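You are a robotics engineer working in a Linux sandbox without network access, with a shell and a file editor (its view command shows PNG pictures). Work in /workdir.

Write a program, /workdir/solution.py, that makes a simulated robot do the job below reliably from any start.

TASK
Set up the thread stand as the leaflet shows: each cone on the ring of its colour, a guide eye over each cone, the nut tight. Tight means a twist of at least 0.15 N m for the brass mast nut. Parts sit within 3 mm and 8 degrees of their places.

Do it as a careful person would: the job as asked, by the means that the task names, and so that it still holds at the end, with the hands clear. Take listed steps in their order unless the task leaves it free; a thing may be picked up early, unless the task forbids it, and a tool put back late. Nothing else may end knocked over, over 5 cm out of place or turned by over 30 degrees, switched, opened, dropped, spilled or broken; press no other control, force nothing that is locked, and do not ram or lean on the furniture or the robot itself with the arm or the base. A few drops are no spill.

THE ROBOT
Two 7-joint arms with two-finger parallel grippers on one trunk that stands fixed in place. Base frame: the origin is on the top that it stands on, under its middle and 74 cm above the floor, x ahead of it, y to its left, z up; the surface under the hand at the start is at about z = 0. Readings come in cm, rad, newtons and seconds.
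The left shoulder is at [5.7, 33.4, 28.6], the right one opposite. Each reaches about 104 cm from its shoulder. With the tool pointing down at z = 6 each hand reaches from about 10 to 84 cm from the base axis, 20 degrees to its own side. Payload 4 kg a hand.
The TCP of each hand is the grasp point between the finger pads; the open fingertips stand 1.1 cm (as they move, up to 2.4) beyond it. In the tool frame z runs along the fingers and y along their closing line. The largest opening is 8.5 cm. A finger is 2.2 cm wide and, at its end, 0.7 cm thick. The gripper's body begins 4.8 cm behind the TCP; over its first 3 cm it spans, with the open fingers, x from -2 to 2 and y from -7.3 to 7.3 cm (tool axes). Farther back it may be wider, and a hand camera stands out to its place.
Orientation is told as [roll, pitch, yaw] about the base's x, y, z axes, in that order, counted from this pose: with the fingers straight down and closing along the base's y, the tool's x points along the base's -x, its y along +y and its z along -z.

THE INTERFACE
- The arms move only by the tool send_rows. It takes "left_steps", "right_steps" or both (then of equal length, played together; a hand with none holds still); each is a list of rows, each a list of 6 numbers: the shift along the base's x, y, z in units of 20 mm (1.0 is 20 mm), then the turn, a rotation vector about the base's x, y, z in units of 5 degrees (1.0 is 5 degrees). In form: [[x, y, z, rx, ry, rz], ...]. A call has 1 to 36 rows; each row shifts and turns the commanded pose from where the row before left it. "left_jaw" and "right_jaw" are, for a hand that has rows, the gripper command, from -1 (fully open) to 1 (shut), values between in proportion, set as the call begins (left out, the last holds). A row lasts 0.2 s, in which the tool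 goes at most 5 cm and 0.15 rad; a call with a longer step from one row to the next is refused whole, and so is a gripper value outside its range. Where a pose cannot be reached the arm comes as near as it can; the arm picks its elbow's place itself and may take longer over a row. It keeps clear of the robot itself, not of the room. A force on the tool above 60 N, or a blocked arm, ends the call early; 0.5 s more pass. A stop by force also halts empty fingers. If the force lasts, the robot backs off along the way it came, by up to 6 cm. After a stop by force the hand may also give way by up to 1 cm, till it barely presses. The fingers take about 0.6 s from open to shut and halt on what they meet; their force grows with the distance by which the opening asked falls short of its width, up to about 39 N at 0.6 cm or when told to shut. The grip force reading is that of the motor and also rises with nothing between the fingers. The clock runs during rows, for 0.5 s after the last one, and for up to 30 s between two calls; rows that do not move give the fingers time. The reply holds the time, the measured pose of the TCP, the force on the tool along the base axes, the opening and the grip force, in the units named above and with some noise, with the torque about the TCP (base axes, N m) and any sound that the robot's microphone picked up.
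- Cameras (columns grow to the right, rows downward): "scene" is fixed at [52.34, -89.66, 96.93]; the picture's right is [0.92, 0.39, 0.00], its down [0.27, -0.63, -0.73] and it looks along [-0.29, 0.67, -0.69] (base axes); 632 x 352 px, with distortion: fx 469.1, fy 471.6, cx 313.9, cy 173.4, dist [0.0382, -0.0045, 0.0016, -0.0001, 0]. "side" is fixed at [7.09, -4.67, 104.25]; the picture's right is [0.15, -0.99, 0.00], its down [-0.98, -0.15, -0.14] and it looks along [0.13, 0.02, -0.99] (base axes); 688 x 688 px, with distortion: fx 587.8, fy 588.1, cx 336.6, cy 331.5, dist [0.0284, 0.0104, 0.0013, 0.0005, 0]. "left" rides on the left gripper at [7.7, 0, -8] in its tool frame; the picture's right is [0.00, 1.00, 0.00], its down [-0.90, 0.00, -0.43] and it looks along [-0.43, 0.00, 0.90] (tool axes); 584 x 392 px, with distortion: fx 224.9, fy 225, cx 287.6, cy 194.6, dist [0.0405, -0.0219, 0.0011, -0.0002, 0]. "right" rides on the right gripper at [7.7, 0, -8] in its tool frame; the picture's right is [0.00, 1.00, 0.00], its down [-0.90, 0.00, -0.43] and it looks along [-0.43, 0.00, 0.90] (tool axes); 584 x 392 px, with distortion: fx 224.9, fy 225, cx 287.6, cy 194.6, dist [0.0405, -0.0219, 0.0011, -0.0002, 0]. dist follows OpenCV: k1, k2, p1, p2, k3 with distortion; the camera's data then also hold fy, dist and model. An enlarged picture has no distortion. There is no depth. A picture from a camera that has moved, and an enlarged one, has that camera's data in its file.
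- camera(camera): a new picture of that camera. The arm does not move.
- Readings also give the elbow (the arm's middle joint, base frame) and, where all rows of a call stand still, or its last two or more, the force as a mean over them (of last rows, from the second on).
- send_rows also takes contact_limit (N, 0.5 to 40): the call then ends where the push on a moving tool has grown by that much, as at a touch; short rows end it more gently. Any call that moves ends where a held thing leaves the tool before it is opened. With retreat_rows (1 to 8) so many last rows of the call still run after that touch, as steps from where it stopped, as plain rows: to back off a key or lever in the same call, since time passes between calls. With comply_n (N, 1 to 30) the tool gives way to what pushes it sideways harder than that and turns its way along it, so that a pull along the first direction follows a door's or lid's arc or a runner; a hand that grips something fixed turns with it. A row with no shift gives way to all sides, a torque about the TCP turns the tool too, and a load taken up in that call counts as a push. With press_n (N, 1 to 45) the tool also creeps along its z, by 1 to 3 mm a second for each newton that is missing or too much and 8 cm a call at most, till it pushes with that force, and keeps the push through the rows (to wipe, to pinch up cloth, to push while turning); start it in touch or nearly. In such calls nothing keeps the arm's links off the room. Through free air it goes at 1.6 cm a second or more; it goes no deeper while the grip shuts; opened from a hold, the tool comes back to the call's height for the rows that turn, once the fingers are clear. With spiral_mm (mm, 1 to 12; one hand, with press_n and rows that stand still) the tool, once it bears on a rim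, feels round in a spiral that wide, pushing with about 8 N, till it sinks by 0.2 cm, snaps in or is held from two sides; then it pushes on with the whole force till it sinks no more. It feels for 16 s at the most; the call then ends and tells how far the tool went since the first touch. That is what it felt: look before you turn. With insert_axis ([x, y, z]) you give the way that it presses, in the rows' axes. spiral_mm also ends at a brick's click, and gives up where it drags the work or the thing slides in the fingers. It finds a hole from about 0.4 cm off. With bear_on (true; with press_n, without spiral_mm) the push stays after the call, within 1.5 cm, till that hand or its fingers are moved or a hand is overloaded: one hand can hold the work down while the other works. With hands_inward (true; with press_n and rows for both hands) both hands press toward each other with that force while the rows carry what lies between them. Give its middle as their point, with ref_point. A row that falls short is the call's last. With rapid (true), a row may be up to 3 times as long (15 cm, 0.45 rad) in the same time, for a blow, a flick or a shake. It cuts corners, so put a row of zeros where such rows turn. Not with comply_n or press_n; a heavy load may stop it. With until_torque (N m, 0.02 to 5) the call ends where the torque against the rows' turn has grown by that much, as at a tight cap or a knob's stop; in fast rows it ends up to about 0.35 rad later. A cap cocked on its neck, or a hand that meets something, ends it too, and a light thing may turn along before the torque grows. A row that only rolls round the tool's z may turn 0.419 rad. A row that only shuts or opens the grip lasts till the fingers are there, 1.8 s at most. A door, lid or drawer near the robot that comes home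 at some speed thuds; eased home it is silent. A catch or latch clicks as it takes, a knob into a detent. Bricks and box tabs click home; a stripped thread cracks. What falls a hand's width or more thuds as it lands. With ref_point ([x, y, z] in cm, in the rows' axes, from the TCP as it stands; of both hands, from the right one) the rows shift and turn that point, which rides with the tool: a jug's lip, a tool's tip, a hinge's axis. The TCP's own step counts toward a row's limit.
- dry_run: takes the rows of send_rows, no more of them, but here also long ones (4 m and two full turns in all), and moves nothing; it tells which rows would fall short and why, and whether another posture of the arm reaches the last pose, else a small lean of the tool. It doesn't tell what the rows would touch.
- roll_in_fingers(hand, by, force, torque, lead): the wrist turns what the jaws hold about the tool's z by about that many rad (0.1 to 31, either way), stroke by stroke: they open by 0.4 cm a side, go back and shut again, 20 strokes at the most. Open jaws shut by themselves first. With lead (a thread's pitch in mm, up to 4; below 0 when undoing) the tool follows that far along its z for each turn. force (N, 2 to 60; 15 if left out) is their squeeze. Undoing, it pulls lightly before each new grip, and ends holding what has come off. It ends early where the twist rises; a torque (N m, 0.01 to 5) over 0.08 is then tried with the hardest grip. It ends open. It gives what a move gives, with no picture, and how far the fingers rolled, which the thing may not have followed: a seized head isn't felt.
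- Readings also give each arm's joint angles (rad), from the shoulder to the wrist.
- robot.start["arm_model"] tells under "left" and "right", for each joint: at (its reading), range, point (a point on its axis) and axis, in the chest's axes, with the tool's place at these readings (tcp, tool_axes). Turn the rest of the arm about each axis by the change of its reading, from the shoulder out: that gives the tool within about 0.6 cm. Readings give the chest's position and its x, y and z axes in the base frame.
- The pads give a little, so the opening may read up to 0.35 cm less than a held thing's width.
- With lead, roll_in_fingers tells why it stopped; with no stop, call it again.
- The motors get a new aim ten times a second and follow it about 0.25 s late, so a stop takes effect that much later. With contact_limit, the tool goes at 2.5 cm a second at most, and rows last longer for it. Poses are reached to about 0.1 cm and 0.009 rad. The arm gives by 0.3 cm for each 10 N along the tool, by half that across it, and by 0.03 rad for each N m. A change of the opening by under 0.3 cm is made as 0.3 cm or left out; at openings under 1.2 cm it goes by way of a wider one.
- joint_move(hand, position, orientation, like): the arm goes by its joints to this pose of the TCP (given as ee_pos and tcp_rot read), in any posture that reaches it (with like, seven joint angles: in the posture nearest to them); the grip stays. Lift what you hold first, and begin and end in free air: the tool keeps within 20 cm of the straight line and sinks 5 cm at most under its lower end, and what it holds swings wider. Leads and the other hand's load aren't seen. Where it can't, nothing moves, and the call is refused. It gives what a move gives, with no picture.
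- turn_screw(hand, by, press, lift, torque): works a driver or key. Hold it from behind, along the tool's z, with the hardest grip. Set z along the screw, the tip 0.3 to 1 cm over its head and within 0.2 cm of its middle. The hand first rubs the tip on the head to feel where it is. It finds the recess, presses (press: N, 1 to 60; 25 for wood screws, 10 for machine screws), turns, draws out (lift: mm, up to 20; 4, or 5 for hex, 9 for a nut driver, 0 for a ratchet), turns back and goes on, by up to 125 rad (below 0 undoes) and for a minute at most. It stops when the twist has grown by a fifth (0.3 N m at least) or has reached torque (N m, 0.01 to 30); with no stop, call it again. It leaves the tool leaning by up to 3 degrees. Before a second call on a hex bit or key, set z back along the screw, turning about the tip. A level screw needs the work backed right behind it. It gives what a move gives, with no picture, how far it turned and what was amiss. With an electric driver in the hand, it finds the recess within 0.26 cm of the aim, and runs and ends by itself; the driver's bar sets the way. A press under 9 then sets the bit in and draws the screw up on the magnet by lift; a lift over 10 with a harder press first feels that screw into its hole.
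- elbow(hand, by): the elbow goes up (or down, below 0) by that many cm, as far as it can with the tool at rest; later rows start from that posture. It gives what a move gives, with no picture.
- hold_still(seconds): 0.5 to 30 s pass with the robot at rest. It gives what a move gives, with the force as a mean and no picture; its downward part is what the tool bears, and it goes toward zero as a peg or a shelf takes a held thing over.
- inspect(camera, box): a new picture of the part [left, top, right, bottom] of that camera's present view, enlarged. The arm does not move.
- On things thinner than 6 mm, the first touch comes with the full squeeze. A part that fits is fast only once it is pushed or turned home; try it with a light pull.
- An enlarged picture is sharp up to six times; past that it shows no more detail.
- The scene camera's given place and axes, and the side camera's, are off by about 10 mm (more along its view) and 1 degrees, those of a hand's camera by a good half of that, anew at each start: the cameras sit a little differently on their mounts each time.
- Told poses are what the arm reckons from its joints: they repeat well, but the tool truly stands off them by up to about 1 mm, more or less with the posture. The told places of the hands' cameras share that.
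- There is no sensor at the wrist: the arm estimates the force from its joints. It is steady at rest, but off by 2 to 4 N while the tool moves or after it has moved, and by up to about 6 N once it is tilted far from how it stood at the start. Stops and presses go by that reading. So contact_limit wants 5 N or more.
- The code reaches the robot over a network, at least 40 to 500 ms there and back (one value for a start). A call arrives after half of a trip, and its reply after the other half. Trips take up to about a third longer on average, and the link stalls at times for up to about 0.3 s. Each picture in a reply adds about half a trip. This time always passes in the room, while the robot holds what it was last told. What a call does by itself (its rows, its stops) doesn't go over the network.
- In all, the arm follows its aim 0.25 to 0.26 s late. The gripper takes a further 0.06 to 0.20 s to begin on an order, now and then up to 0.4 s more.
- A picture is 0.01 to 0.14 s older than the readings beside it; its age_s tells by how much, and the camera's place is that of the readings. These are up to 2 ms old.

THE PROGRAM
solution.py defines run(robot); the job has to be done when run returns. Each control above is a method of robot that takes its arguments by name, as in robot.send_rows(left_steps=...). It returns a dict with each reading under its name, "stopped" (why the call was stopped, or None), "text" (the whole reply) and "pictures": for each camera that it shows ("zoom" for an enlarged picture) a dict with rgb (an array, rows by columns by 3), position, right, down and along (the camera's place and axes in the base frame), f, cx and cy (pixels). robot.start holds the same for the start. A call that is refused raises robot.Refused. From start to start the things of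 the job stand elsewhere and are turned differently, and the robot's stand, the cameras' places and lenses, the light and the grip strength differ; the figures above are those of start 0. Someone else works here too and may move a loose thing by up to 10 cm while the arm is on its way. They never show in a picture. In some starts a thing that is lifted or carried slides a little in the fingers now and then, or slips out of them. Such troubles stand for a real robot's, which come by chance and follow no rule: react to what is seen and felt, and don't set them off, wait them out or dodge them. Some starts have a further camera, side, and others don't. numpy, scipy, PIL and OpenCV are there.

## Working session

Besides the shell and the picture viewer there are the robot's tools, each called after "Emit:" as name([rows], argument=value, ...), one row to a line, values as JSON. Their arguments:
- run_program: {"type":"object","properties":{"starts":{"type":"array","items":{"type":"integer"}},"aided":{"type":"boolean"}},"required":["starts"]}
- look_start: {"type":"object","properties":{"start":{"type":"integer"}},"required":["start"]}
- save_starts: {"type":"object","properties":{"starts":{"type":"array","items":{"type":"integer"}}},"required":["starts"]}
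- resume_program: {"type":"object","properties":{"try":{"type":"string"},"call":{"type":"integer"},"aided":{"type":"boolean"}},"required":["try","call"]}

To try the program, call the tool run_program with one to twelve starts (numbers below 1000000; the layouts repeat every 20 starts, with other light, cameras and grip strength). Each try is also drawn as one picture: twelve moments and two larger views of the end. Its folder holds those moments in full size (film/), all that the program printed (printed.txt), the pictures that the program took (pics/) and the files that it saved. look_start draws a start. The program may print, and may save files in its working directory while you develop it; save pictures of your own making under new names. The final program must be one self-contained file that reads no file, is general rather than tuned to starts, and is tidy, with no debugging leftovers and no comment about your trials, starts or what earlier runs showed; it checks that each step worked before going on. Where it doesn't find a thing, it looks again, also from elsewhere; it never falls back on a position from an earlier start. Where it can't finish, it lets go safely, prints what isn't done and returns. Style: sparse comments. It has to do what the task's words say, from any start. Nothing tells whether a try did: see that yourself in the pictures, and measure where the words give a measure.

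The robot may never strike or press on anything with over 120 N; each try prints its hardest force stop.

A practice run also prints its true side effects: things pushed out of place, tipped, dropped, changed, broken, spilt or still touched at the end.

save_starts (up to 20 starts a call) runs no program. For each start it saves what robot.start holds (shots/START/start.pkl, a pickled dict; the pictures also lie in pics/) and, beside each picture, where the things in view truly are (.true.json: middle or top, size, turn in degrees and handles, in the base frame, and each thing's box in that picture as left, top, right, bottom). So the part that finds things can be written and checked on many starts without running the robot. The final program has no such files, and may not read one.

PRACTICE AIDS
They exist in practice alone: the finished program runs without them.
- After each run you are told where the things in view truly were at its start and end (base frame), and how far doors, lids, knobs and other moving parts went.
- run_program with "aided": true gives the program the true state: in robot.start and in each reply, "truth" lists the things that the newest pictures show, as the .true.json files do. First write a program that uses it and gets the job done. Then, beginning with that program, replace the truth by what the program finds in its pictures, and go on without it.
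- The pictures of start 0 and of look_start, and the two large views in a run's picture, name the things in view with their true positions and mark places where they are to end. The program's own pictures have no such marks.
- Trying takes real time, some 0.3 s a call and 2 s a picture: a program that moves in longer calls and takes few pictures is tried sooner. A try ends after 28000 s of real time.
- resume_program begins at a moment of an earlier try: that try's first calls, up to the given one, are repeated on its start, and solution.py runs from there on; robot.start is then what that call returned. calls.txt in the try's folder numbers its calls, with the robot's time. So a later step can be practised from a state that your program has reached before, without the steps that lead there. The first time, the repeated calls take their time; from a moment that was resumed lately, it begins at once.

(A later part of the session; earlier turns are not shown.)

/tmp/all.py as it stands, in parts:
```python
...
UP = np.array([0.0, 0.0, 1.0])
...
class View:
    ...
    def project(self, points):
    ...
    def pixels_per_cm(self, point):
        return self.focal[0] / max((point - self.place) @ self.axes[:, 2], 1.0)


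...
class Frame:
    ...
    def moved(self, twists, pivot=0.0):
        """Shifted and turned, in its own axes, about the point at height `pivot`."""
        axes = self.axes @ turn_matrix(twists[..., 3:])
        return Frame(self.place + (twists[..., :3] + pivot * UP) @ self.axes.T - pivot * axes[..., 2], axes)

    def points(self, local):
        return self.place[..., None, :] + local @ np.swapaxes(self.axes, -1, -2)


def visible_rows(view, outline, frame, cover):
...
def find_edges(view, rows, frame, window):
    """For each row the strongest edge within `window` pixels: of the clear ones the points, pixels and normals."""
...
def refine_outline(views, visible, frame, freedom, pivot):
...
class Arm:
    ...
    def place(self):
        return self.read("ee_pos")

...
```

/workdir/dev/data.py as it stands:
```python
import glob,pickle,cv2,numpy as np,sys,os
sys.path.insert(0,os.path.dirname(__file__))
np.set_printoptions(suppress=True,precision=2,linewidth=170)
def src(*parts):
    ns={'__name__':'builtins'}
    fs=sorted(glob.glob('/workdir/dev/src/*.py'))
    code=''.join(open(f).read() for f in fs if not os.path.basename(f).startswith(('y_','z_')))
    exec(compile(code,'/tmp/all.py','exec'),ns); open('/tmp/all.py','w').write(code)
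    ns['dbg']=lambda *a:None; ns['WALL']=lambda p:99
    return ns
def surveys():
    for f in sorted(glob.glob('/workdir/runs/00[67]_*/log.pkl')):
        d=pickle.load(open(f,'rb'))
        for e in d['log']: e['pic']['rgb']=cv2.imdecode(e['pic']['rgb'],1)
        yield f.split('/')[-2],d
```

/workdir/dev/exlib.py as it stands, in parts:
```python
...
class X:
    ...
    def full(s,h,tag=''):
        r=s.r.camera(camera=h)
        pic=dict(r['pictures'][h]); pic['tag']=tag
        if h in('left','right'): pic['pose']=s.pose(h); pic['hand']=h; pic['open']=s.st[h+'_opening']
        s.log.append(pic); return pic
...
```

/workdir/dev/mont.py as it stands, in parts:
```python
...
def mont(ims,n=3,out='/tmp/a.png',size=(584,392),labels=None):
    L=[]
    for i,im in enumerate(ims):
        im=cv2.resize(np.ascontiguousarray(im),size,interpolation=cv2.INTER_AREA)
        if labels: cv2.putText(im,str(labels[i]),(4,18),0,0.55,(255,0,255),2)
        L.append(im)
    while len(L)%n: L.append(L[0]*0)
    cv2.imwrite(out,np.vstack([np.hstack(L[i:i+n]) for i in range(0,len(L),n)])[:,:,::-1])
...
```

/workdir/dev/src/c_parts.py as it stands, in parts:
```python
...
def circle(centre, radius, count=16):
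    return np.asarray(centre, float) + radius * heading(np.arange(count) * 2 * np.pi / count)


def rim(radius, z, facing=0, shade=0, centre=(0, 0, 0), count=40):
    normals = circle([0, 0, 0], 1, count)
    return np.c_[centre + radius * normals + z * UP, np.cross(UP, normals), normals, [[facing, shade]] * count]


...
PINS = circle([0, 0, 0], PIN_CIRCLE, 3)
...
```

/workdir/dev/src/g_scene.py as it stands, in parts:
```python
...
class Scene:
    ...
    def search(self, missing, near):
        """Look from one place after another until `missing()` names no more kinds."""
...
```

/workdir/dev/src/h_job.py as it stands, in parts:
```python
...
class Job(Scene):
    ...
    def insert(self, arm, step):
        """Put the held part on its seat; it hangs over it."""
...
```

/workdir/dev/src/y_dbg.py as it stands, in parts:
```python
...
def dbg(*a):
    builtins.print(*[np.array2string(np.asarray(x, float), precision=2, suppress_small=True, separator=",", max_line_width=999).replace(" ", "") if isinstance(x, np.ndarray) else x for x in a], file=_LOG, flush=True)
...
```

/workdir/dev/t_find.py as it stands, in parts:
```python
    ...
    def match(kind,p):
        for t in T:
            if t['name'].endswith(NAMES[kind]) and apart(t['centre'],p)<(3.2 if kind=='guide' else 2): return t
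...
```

View /tmp/a.png

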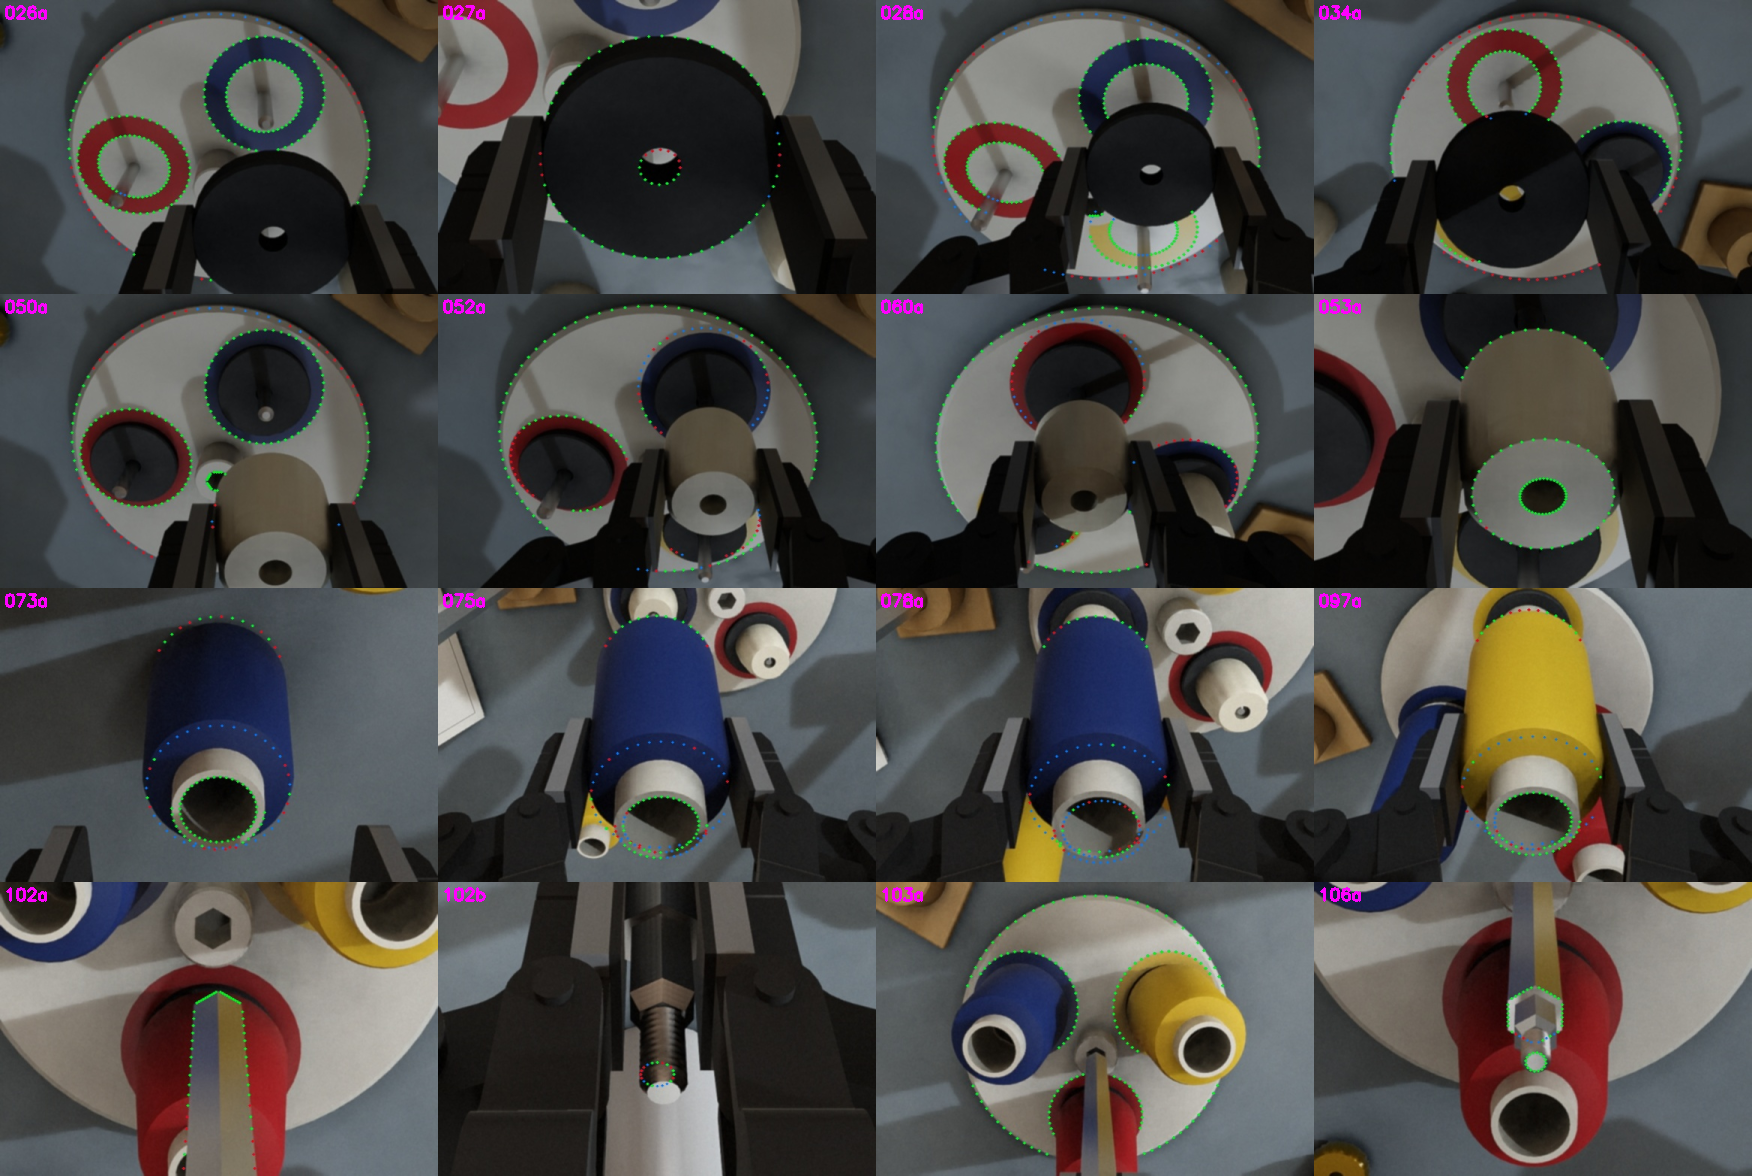

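```bash
cd /workdir; cat >> dev/data.py <<'E'
def load_fit(S,run,n):
    d=pickle.load(open(glob.glob('/workdir/runs/%s*/fit%03d.pkl'%(run,n))[0],'rb')); vs=[]
    for w in d['views']:
        v=S['View'].__new__(S['View']); vars(v).update(w); v.rgb=cv2.imdecode(w['png'],1).astype(np.float32); vs.append(v)
    return vs,S['Frame'](d['place'],d['axes'],d['match']),d['rows']
def overlay(v,fr,rows,gain=1):
    im=(v.rgb*gain).clip(0,255).astype(np.uint8).copy()
    for u in v.project(fr.points(rows[:,:3])): cv2.circle(im,tuple(np.round(u*16).astype(int)),14,(255,0,255),-1,cv2.LINE_AA,4)
    return im
E
cat > dev/dims.py <<'E'
import sys,re; sys.path.insert(0,'dev')
from data import *; from mont import mont
S=src(); globals().update({k:v for k,v in S.items() if not k.startswith('__')}); S['SHOW']=lambda *a:None
np.set_printoptions(precision=3)
def ids(run,pat):
    return [int(re.search(r'#(\d+)',l).group(1)) for l in open(glob.glob('runs/%s*/dbg.txt'%run)[0]) if re.match(pat,l) and float(re.search(r'match ([\d.]+)',l).group(1))>0.5]
def dims(run,pat,anchor,cands,free=(1,1,0,0,0,0),pivot=0):
    D=[]
    for n in ids(run,pat):
        vs,fr,rows=load_fit(S,run,n); v=vs[0]
        if not free[2]: fr.place[2]=min((0,2.2,1.4),key=lambda z:abs(z-fr.place[2]))
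        if anchor is not None:
            R=rows[0][anchor(rows[0])]
            fr=refine_outline([v],[R],fr,np.array(free,float),pivot)
        D.append((v,fr,n))
    out=[]
    for r,z,facing,shade,*c in cands:
        p=np.array([r,z],float); p0=p.copy(); c=c[0] if c else (0,0,0)
        for w in (.25,.15,.08,.04,.03):
            E=[]
            for v,fr,n in D:
                rows=visible_rows(v,rim(p[0],p[1],facing,shade,c,60),fr,None)
                if len(rows): E.append((v,fr,find_edges(v,rows,fr,np.ceil(max(3,w*v.pixels_per_cm(fr.place+z*UP)))),p[0]))
            def res(q):
                return np.concatenate([((v.project(fr.points(np.c_[c[:2]+(P[:,:2]-c[:2])*q[0]/r0,np.full(len(P),q[1])]))-px)*nn).sum(1)/v.pixels_per_cm(fr.place+z*UP) for v,fr,(P,px,nn),r0 in E]+[(q-p0)*.01])
            s=least_squares(res,p,loss='cauchy',f_scale=w/3); p=s.x
        print(pat,(r,z,facing),'->',p,'mad %.3f n %d'%(np.median(abs(s.fun)),len(s.fun)))
        out.append(rim(p[0],p[1],facing,shade,c,60))
    return D,np.vstack(out)
if __name__=='__main__':
    rad=lambda R:np.hypot(R[:,0],R[:,1])
    D,o=dims('011',r'  fit base',lambda R:(rad(R)<9)&(R[:,2]<2),[(9.4,1.3,-1,1),(9.4,.08,1,1),(9.315,1.4,1,1),(1.45,3.93,-1,0)],free=(1,1,.2,0,0,.1))
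    D,o=dims('011',r'  fit cone',lambda R:R[:,2]>9.5,[(1.035,10,0,-1),(1.255,10,-1,1),(1.255,10,1,0),(1.3,8.9,1,1),(2.15,8.7,-1,0),(2.15,8.7,1,0),(2.8,.8,1,0),(2.7,.05,1,0)])
    mont([overlay(v,fr,visible_rows(v,o,fr,None),1.3) for v,fr,n in D[:12]],labels=[n for _,_,n in D[:12]])
    dims('011',r'  fit holder',lambda R:rad(R)<.5,[(.44,3.4,0,-1),(1.35,3.4,1,0),(1.35,3.4,-1,0),(1.85,.05,1,0)])
    dims('011',r'  fit washer',None,[(2.7,.72,-1,-1),(2.7,.08,1,-1),(.46,.8,1,0),(.46,.8,-1,0)])
    dims('011',r'  fit guide',None,[(1.27,1.53,-1,-1),(1.29,.05,1,-1),(.47,.58,0,1,PINS[0]),(.23,.58,0,-1,PINS[0]),(.73,.5,-1,-1,PINS[0])])
E
python3 dev/dims.py
```

```text
  fit base (9.4, 1.3, -1) -> [9.405 1.102] mad 0.005 n 743
  fit base (9.4, 0.08, 1) -> [9.418 1.166] mad 0.009 n 142
  fit base (9.315, 1.4, 1) -> [9.418 1.167] mad 0.009 n 142
  fit base (1.45, 3.93, -1) -> [1.314 4.029] mad 0.033 n 374
  fit cone (1.035, 10, 0) -> [ 1.038 10.   ] mad 0.002 n 782
  fit cone (1.255, 10, -1) -> [1.258 9.996] mad 0.001 n 383
  fit cone (1.255, 10, 1) -> [ 1.039 10.002] mad 0.002 n 353
  fit cone (1.3, 8.9, 1) -> [1.318 8.898] mad 0.002 n 349
  fit cone (2.15, 8.7, -1) -> [2.232 8.378] mad 0.012 n 419
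  fit cone (2.15, 8.7, 1) -> [2.102 8.689] mad 0.003 n 302
  fit cone (2.8, 0.8, 1) -> [2.828 0.877] mad 0.011 n 306
  fit cone (2.7, 0.05, 1) -> [2.828 0.879] mad 0.011 n 306
  fit holder (0.44, 3.4, 0) -> [0.441 3.4  ] mad 0.002 n 542
  fit holder (1.35, 3.4, 1) -> [1.355 3.403] mad 0.002 n 228
  fit holder (1.35, 3.4, -1) -> [1.605 3.093] mad 0.006 n 255
  fit holder (1.85, 0.05, 1) -> [1.856 0.02 ] mad 0.004 n 244
  fit washer (2.7, 0.72, -1) -> [2.695 0.713] mad 0.004 n 490
  fit washer (2.7, 0.08, 1) -> [2.702 0.121] mad 0.005 n 213
  fit washer (0.46, 0.8, 1) -> [0.475 0.813] mad 0.003 n 314
  fit washer (0.46, 0.8, -1) -> [0.472 0.814] mad 0.003 n 328
  fit guide (1.27, 1.53, -1) -> [1.301 1.515] mad 0.006 n 93
  fit guide (1.29, 0.05, 1) -> [1.288 0.101] mad 0.010 n 67
  fit guide (0.47, 0.58, 0) -> [0.459 0.51 ] mad 0.007 n 182
  fit guide (0.23, 0.58, 0) -> [0.227 0.596] mad 0.004 n 182
  fit guide (0.73, 0.5, -1) -> [0.764 0.445] mad 0.007 n 87/tmp/all.py:544: RuntimeWarning: invalid value encountered in scalar divide
  fitted.match = close.sum() / sum(len(rows) for rows in visible)
```

View /tmp/a.png

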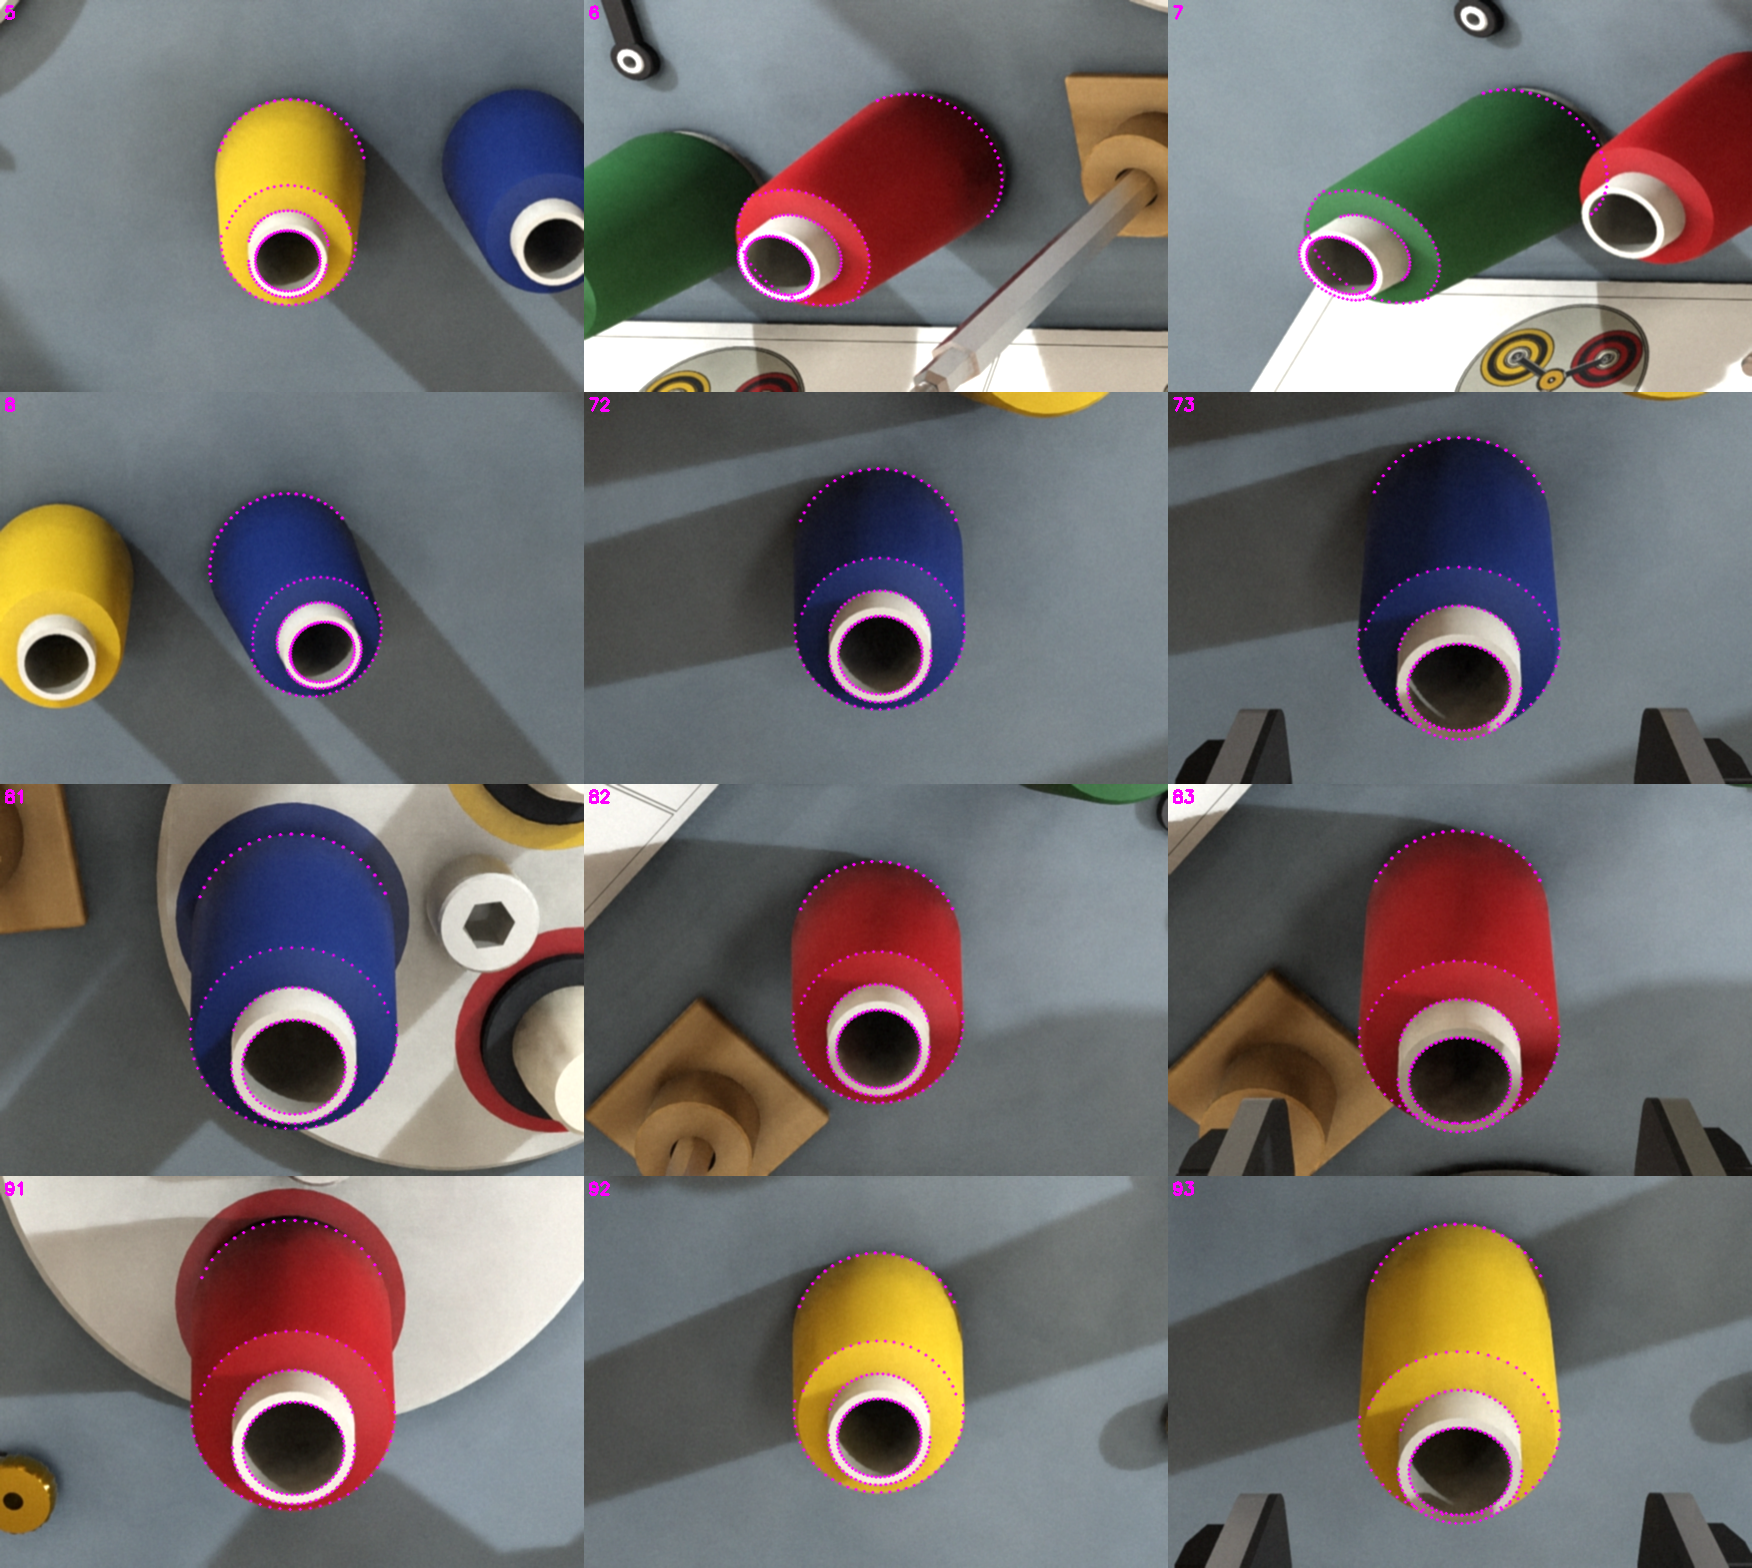

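```bash
cd /workdir; cat > /tmp/t.py <<'E'
import sys; sys.path.insert(0,'dev')
from dims import *
ims=[]
for n,op in ((27,4.93),(29,4.93),(35,4.83),(37,4.83),(43,4.8),(45,4.8)):
    vs,fr,rows=load_fit(S,'011',n); v=vs[0]
    O=np.vstack([rim(2.695,.713,-1,-1,count=60),rim(2.7,.1,1,-1,count=60),rim(.473,.81,count=30)])
    O=O[np.abs(O[:,1])<2.4]
    R=visible_rows(v,O,fr,None); p=np.array([0,0,0,0,1,op/5.4])
    def F(q): return fr.moved(np.r_[q[:3],0,q[3],0])
    for w in (8,5,3,3):
        Rs=R.copy(); Rs[:,:2]*=p[4:]; P,px,nn=find_edges(v,Rs,F(p),w); P=P.copy(); P[:,:2]/=p[4:]
        s=least_squares(lambda q:np.r_[((v.project(F(q).points(P*np.r_[q[4:],1]))-px)*nn).sum(1),q[2]*5,q[3]*20],p,loss='cauchy',f_scale=w/4); p=s.x
    print(n,op,p,p[5]*5.4,np.median(abs(s.fun)))
    Rs=R.copy(); Rs[:,:2]*=p[4:]; ims.append(overlay(v,F(p),Rs,2))
for n in (100,106):
    vs,fr,rows=load_fit(S,'011',n); ims.append(overlay(vs[0],fr,rows[0]))
vs,fr,rows=load_fit(S,'011',104); ims.append(overlay(vs[1],fr,rows[1],1.5))
mont(ims)
dims('011',r'  fit nut',lambda R:np.hypot(R[:,0],R[:,1])<.5,[(.33,1.45,0,-1),(1.17,1.45,1,0),(1.17,1.45,-1,0)])
E
python3 /tmp/t.py
```

```text
27 4.93 [-0.004  0.001 -0.002 -0.027  0.986  0.928] 5.008756711481342 0.2270064042367448
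29 4.93 [ 0.002  0.004 -0.011 -0.028  0.987  0.927] 5.004795107652514 0.2577714552699705
35 4.83 [ 0.012  0.001 -0.025 -0.022  0.995  0.918] 4.959427576339789 0.2531482920907509
37 4.83 [ 0.008 -0.002 -0.019 -0.025  0.993  0.918] 4.956262272321223 0.23828313405949628
43 4.8 [ 0.006 -0.003 -0.001 -0.027  0.996  0.907] 4.895217768983317 0.18108589428306843
45 4.8 [ 0.007 -0.005 -0.003 -0.027  0.997  0.907] 4.895469790855906 0.21112919555236803
  fit nut (0.33, 1.45, 0) -> [0.322 1.445] mad 0.001 n 62
  fit nut (1.17, 1.45, 1) -> [1.208 1.451] mad 0.001 n 26
  fit nut (1.17, 1.45, -1) -> [1.21  1.369] mad 0.001 n 36
```

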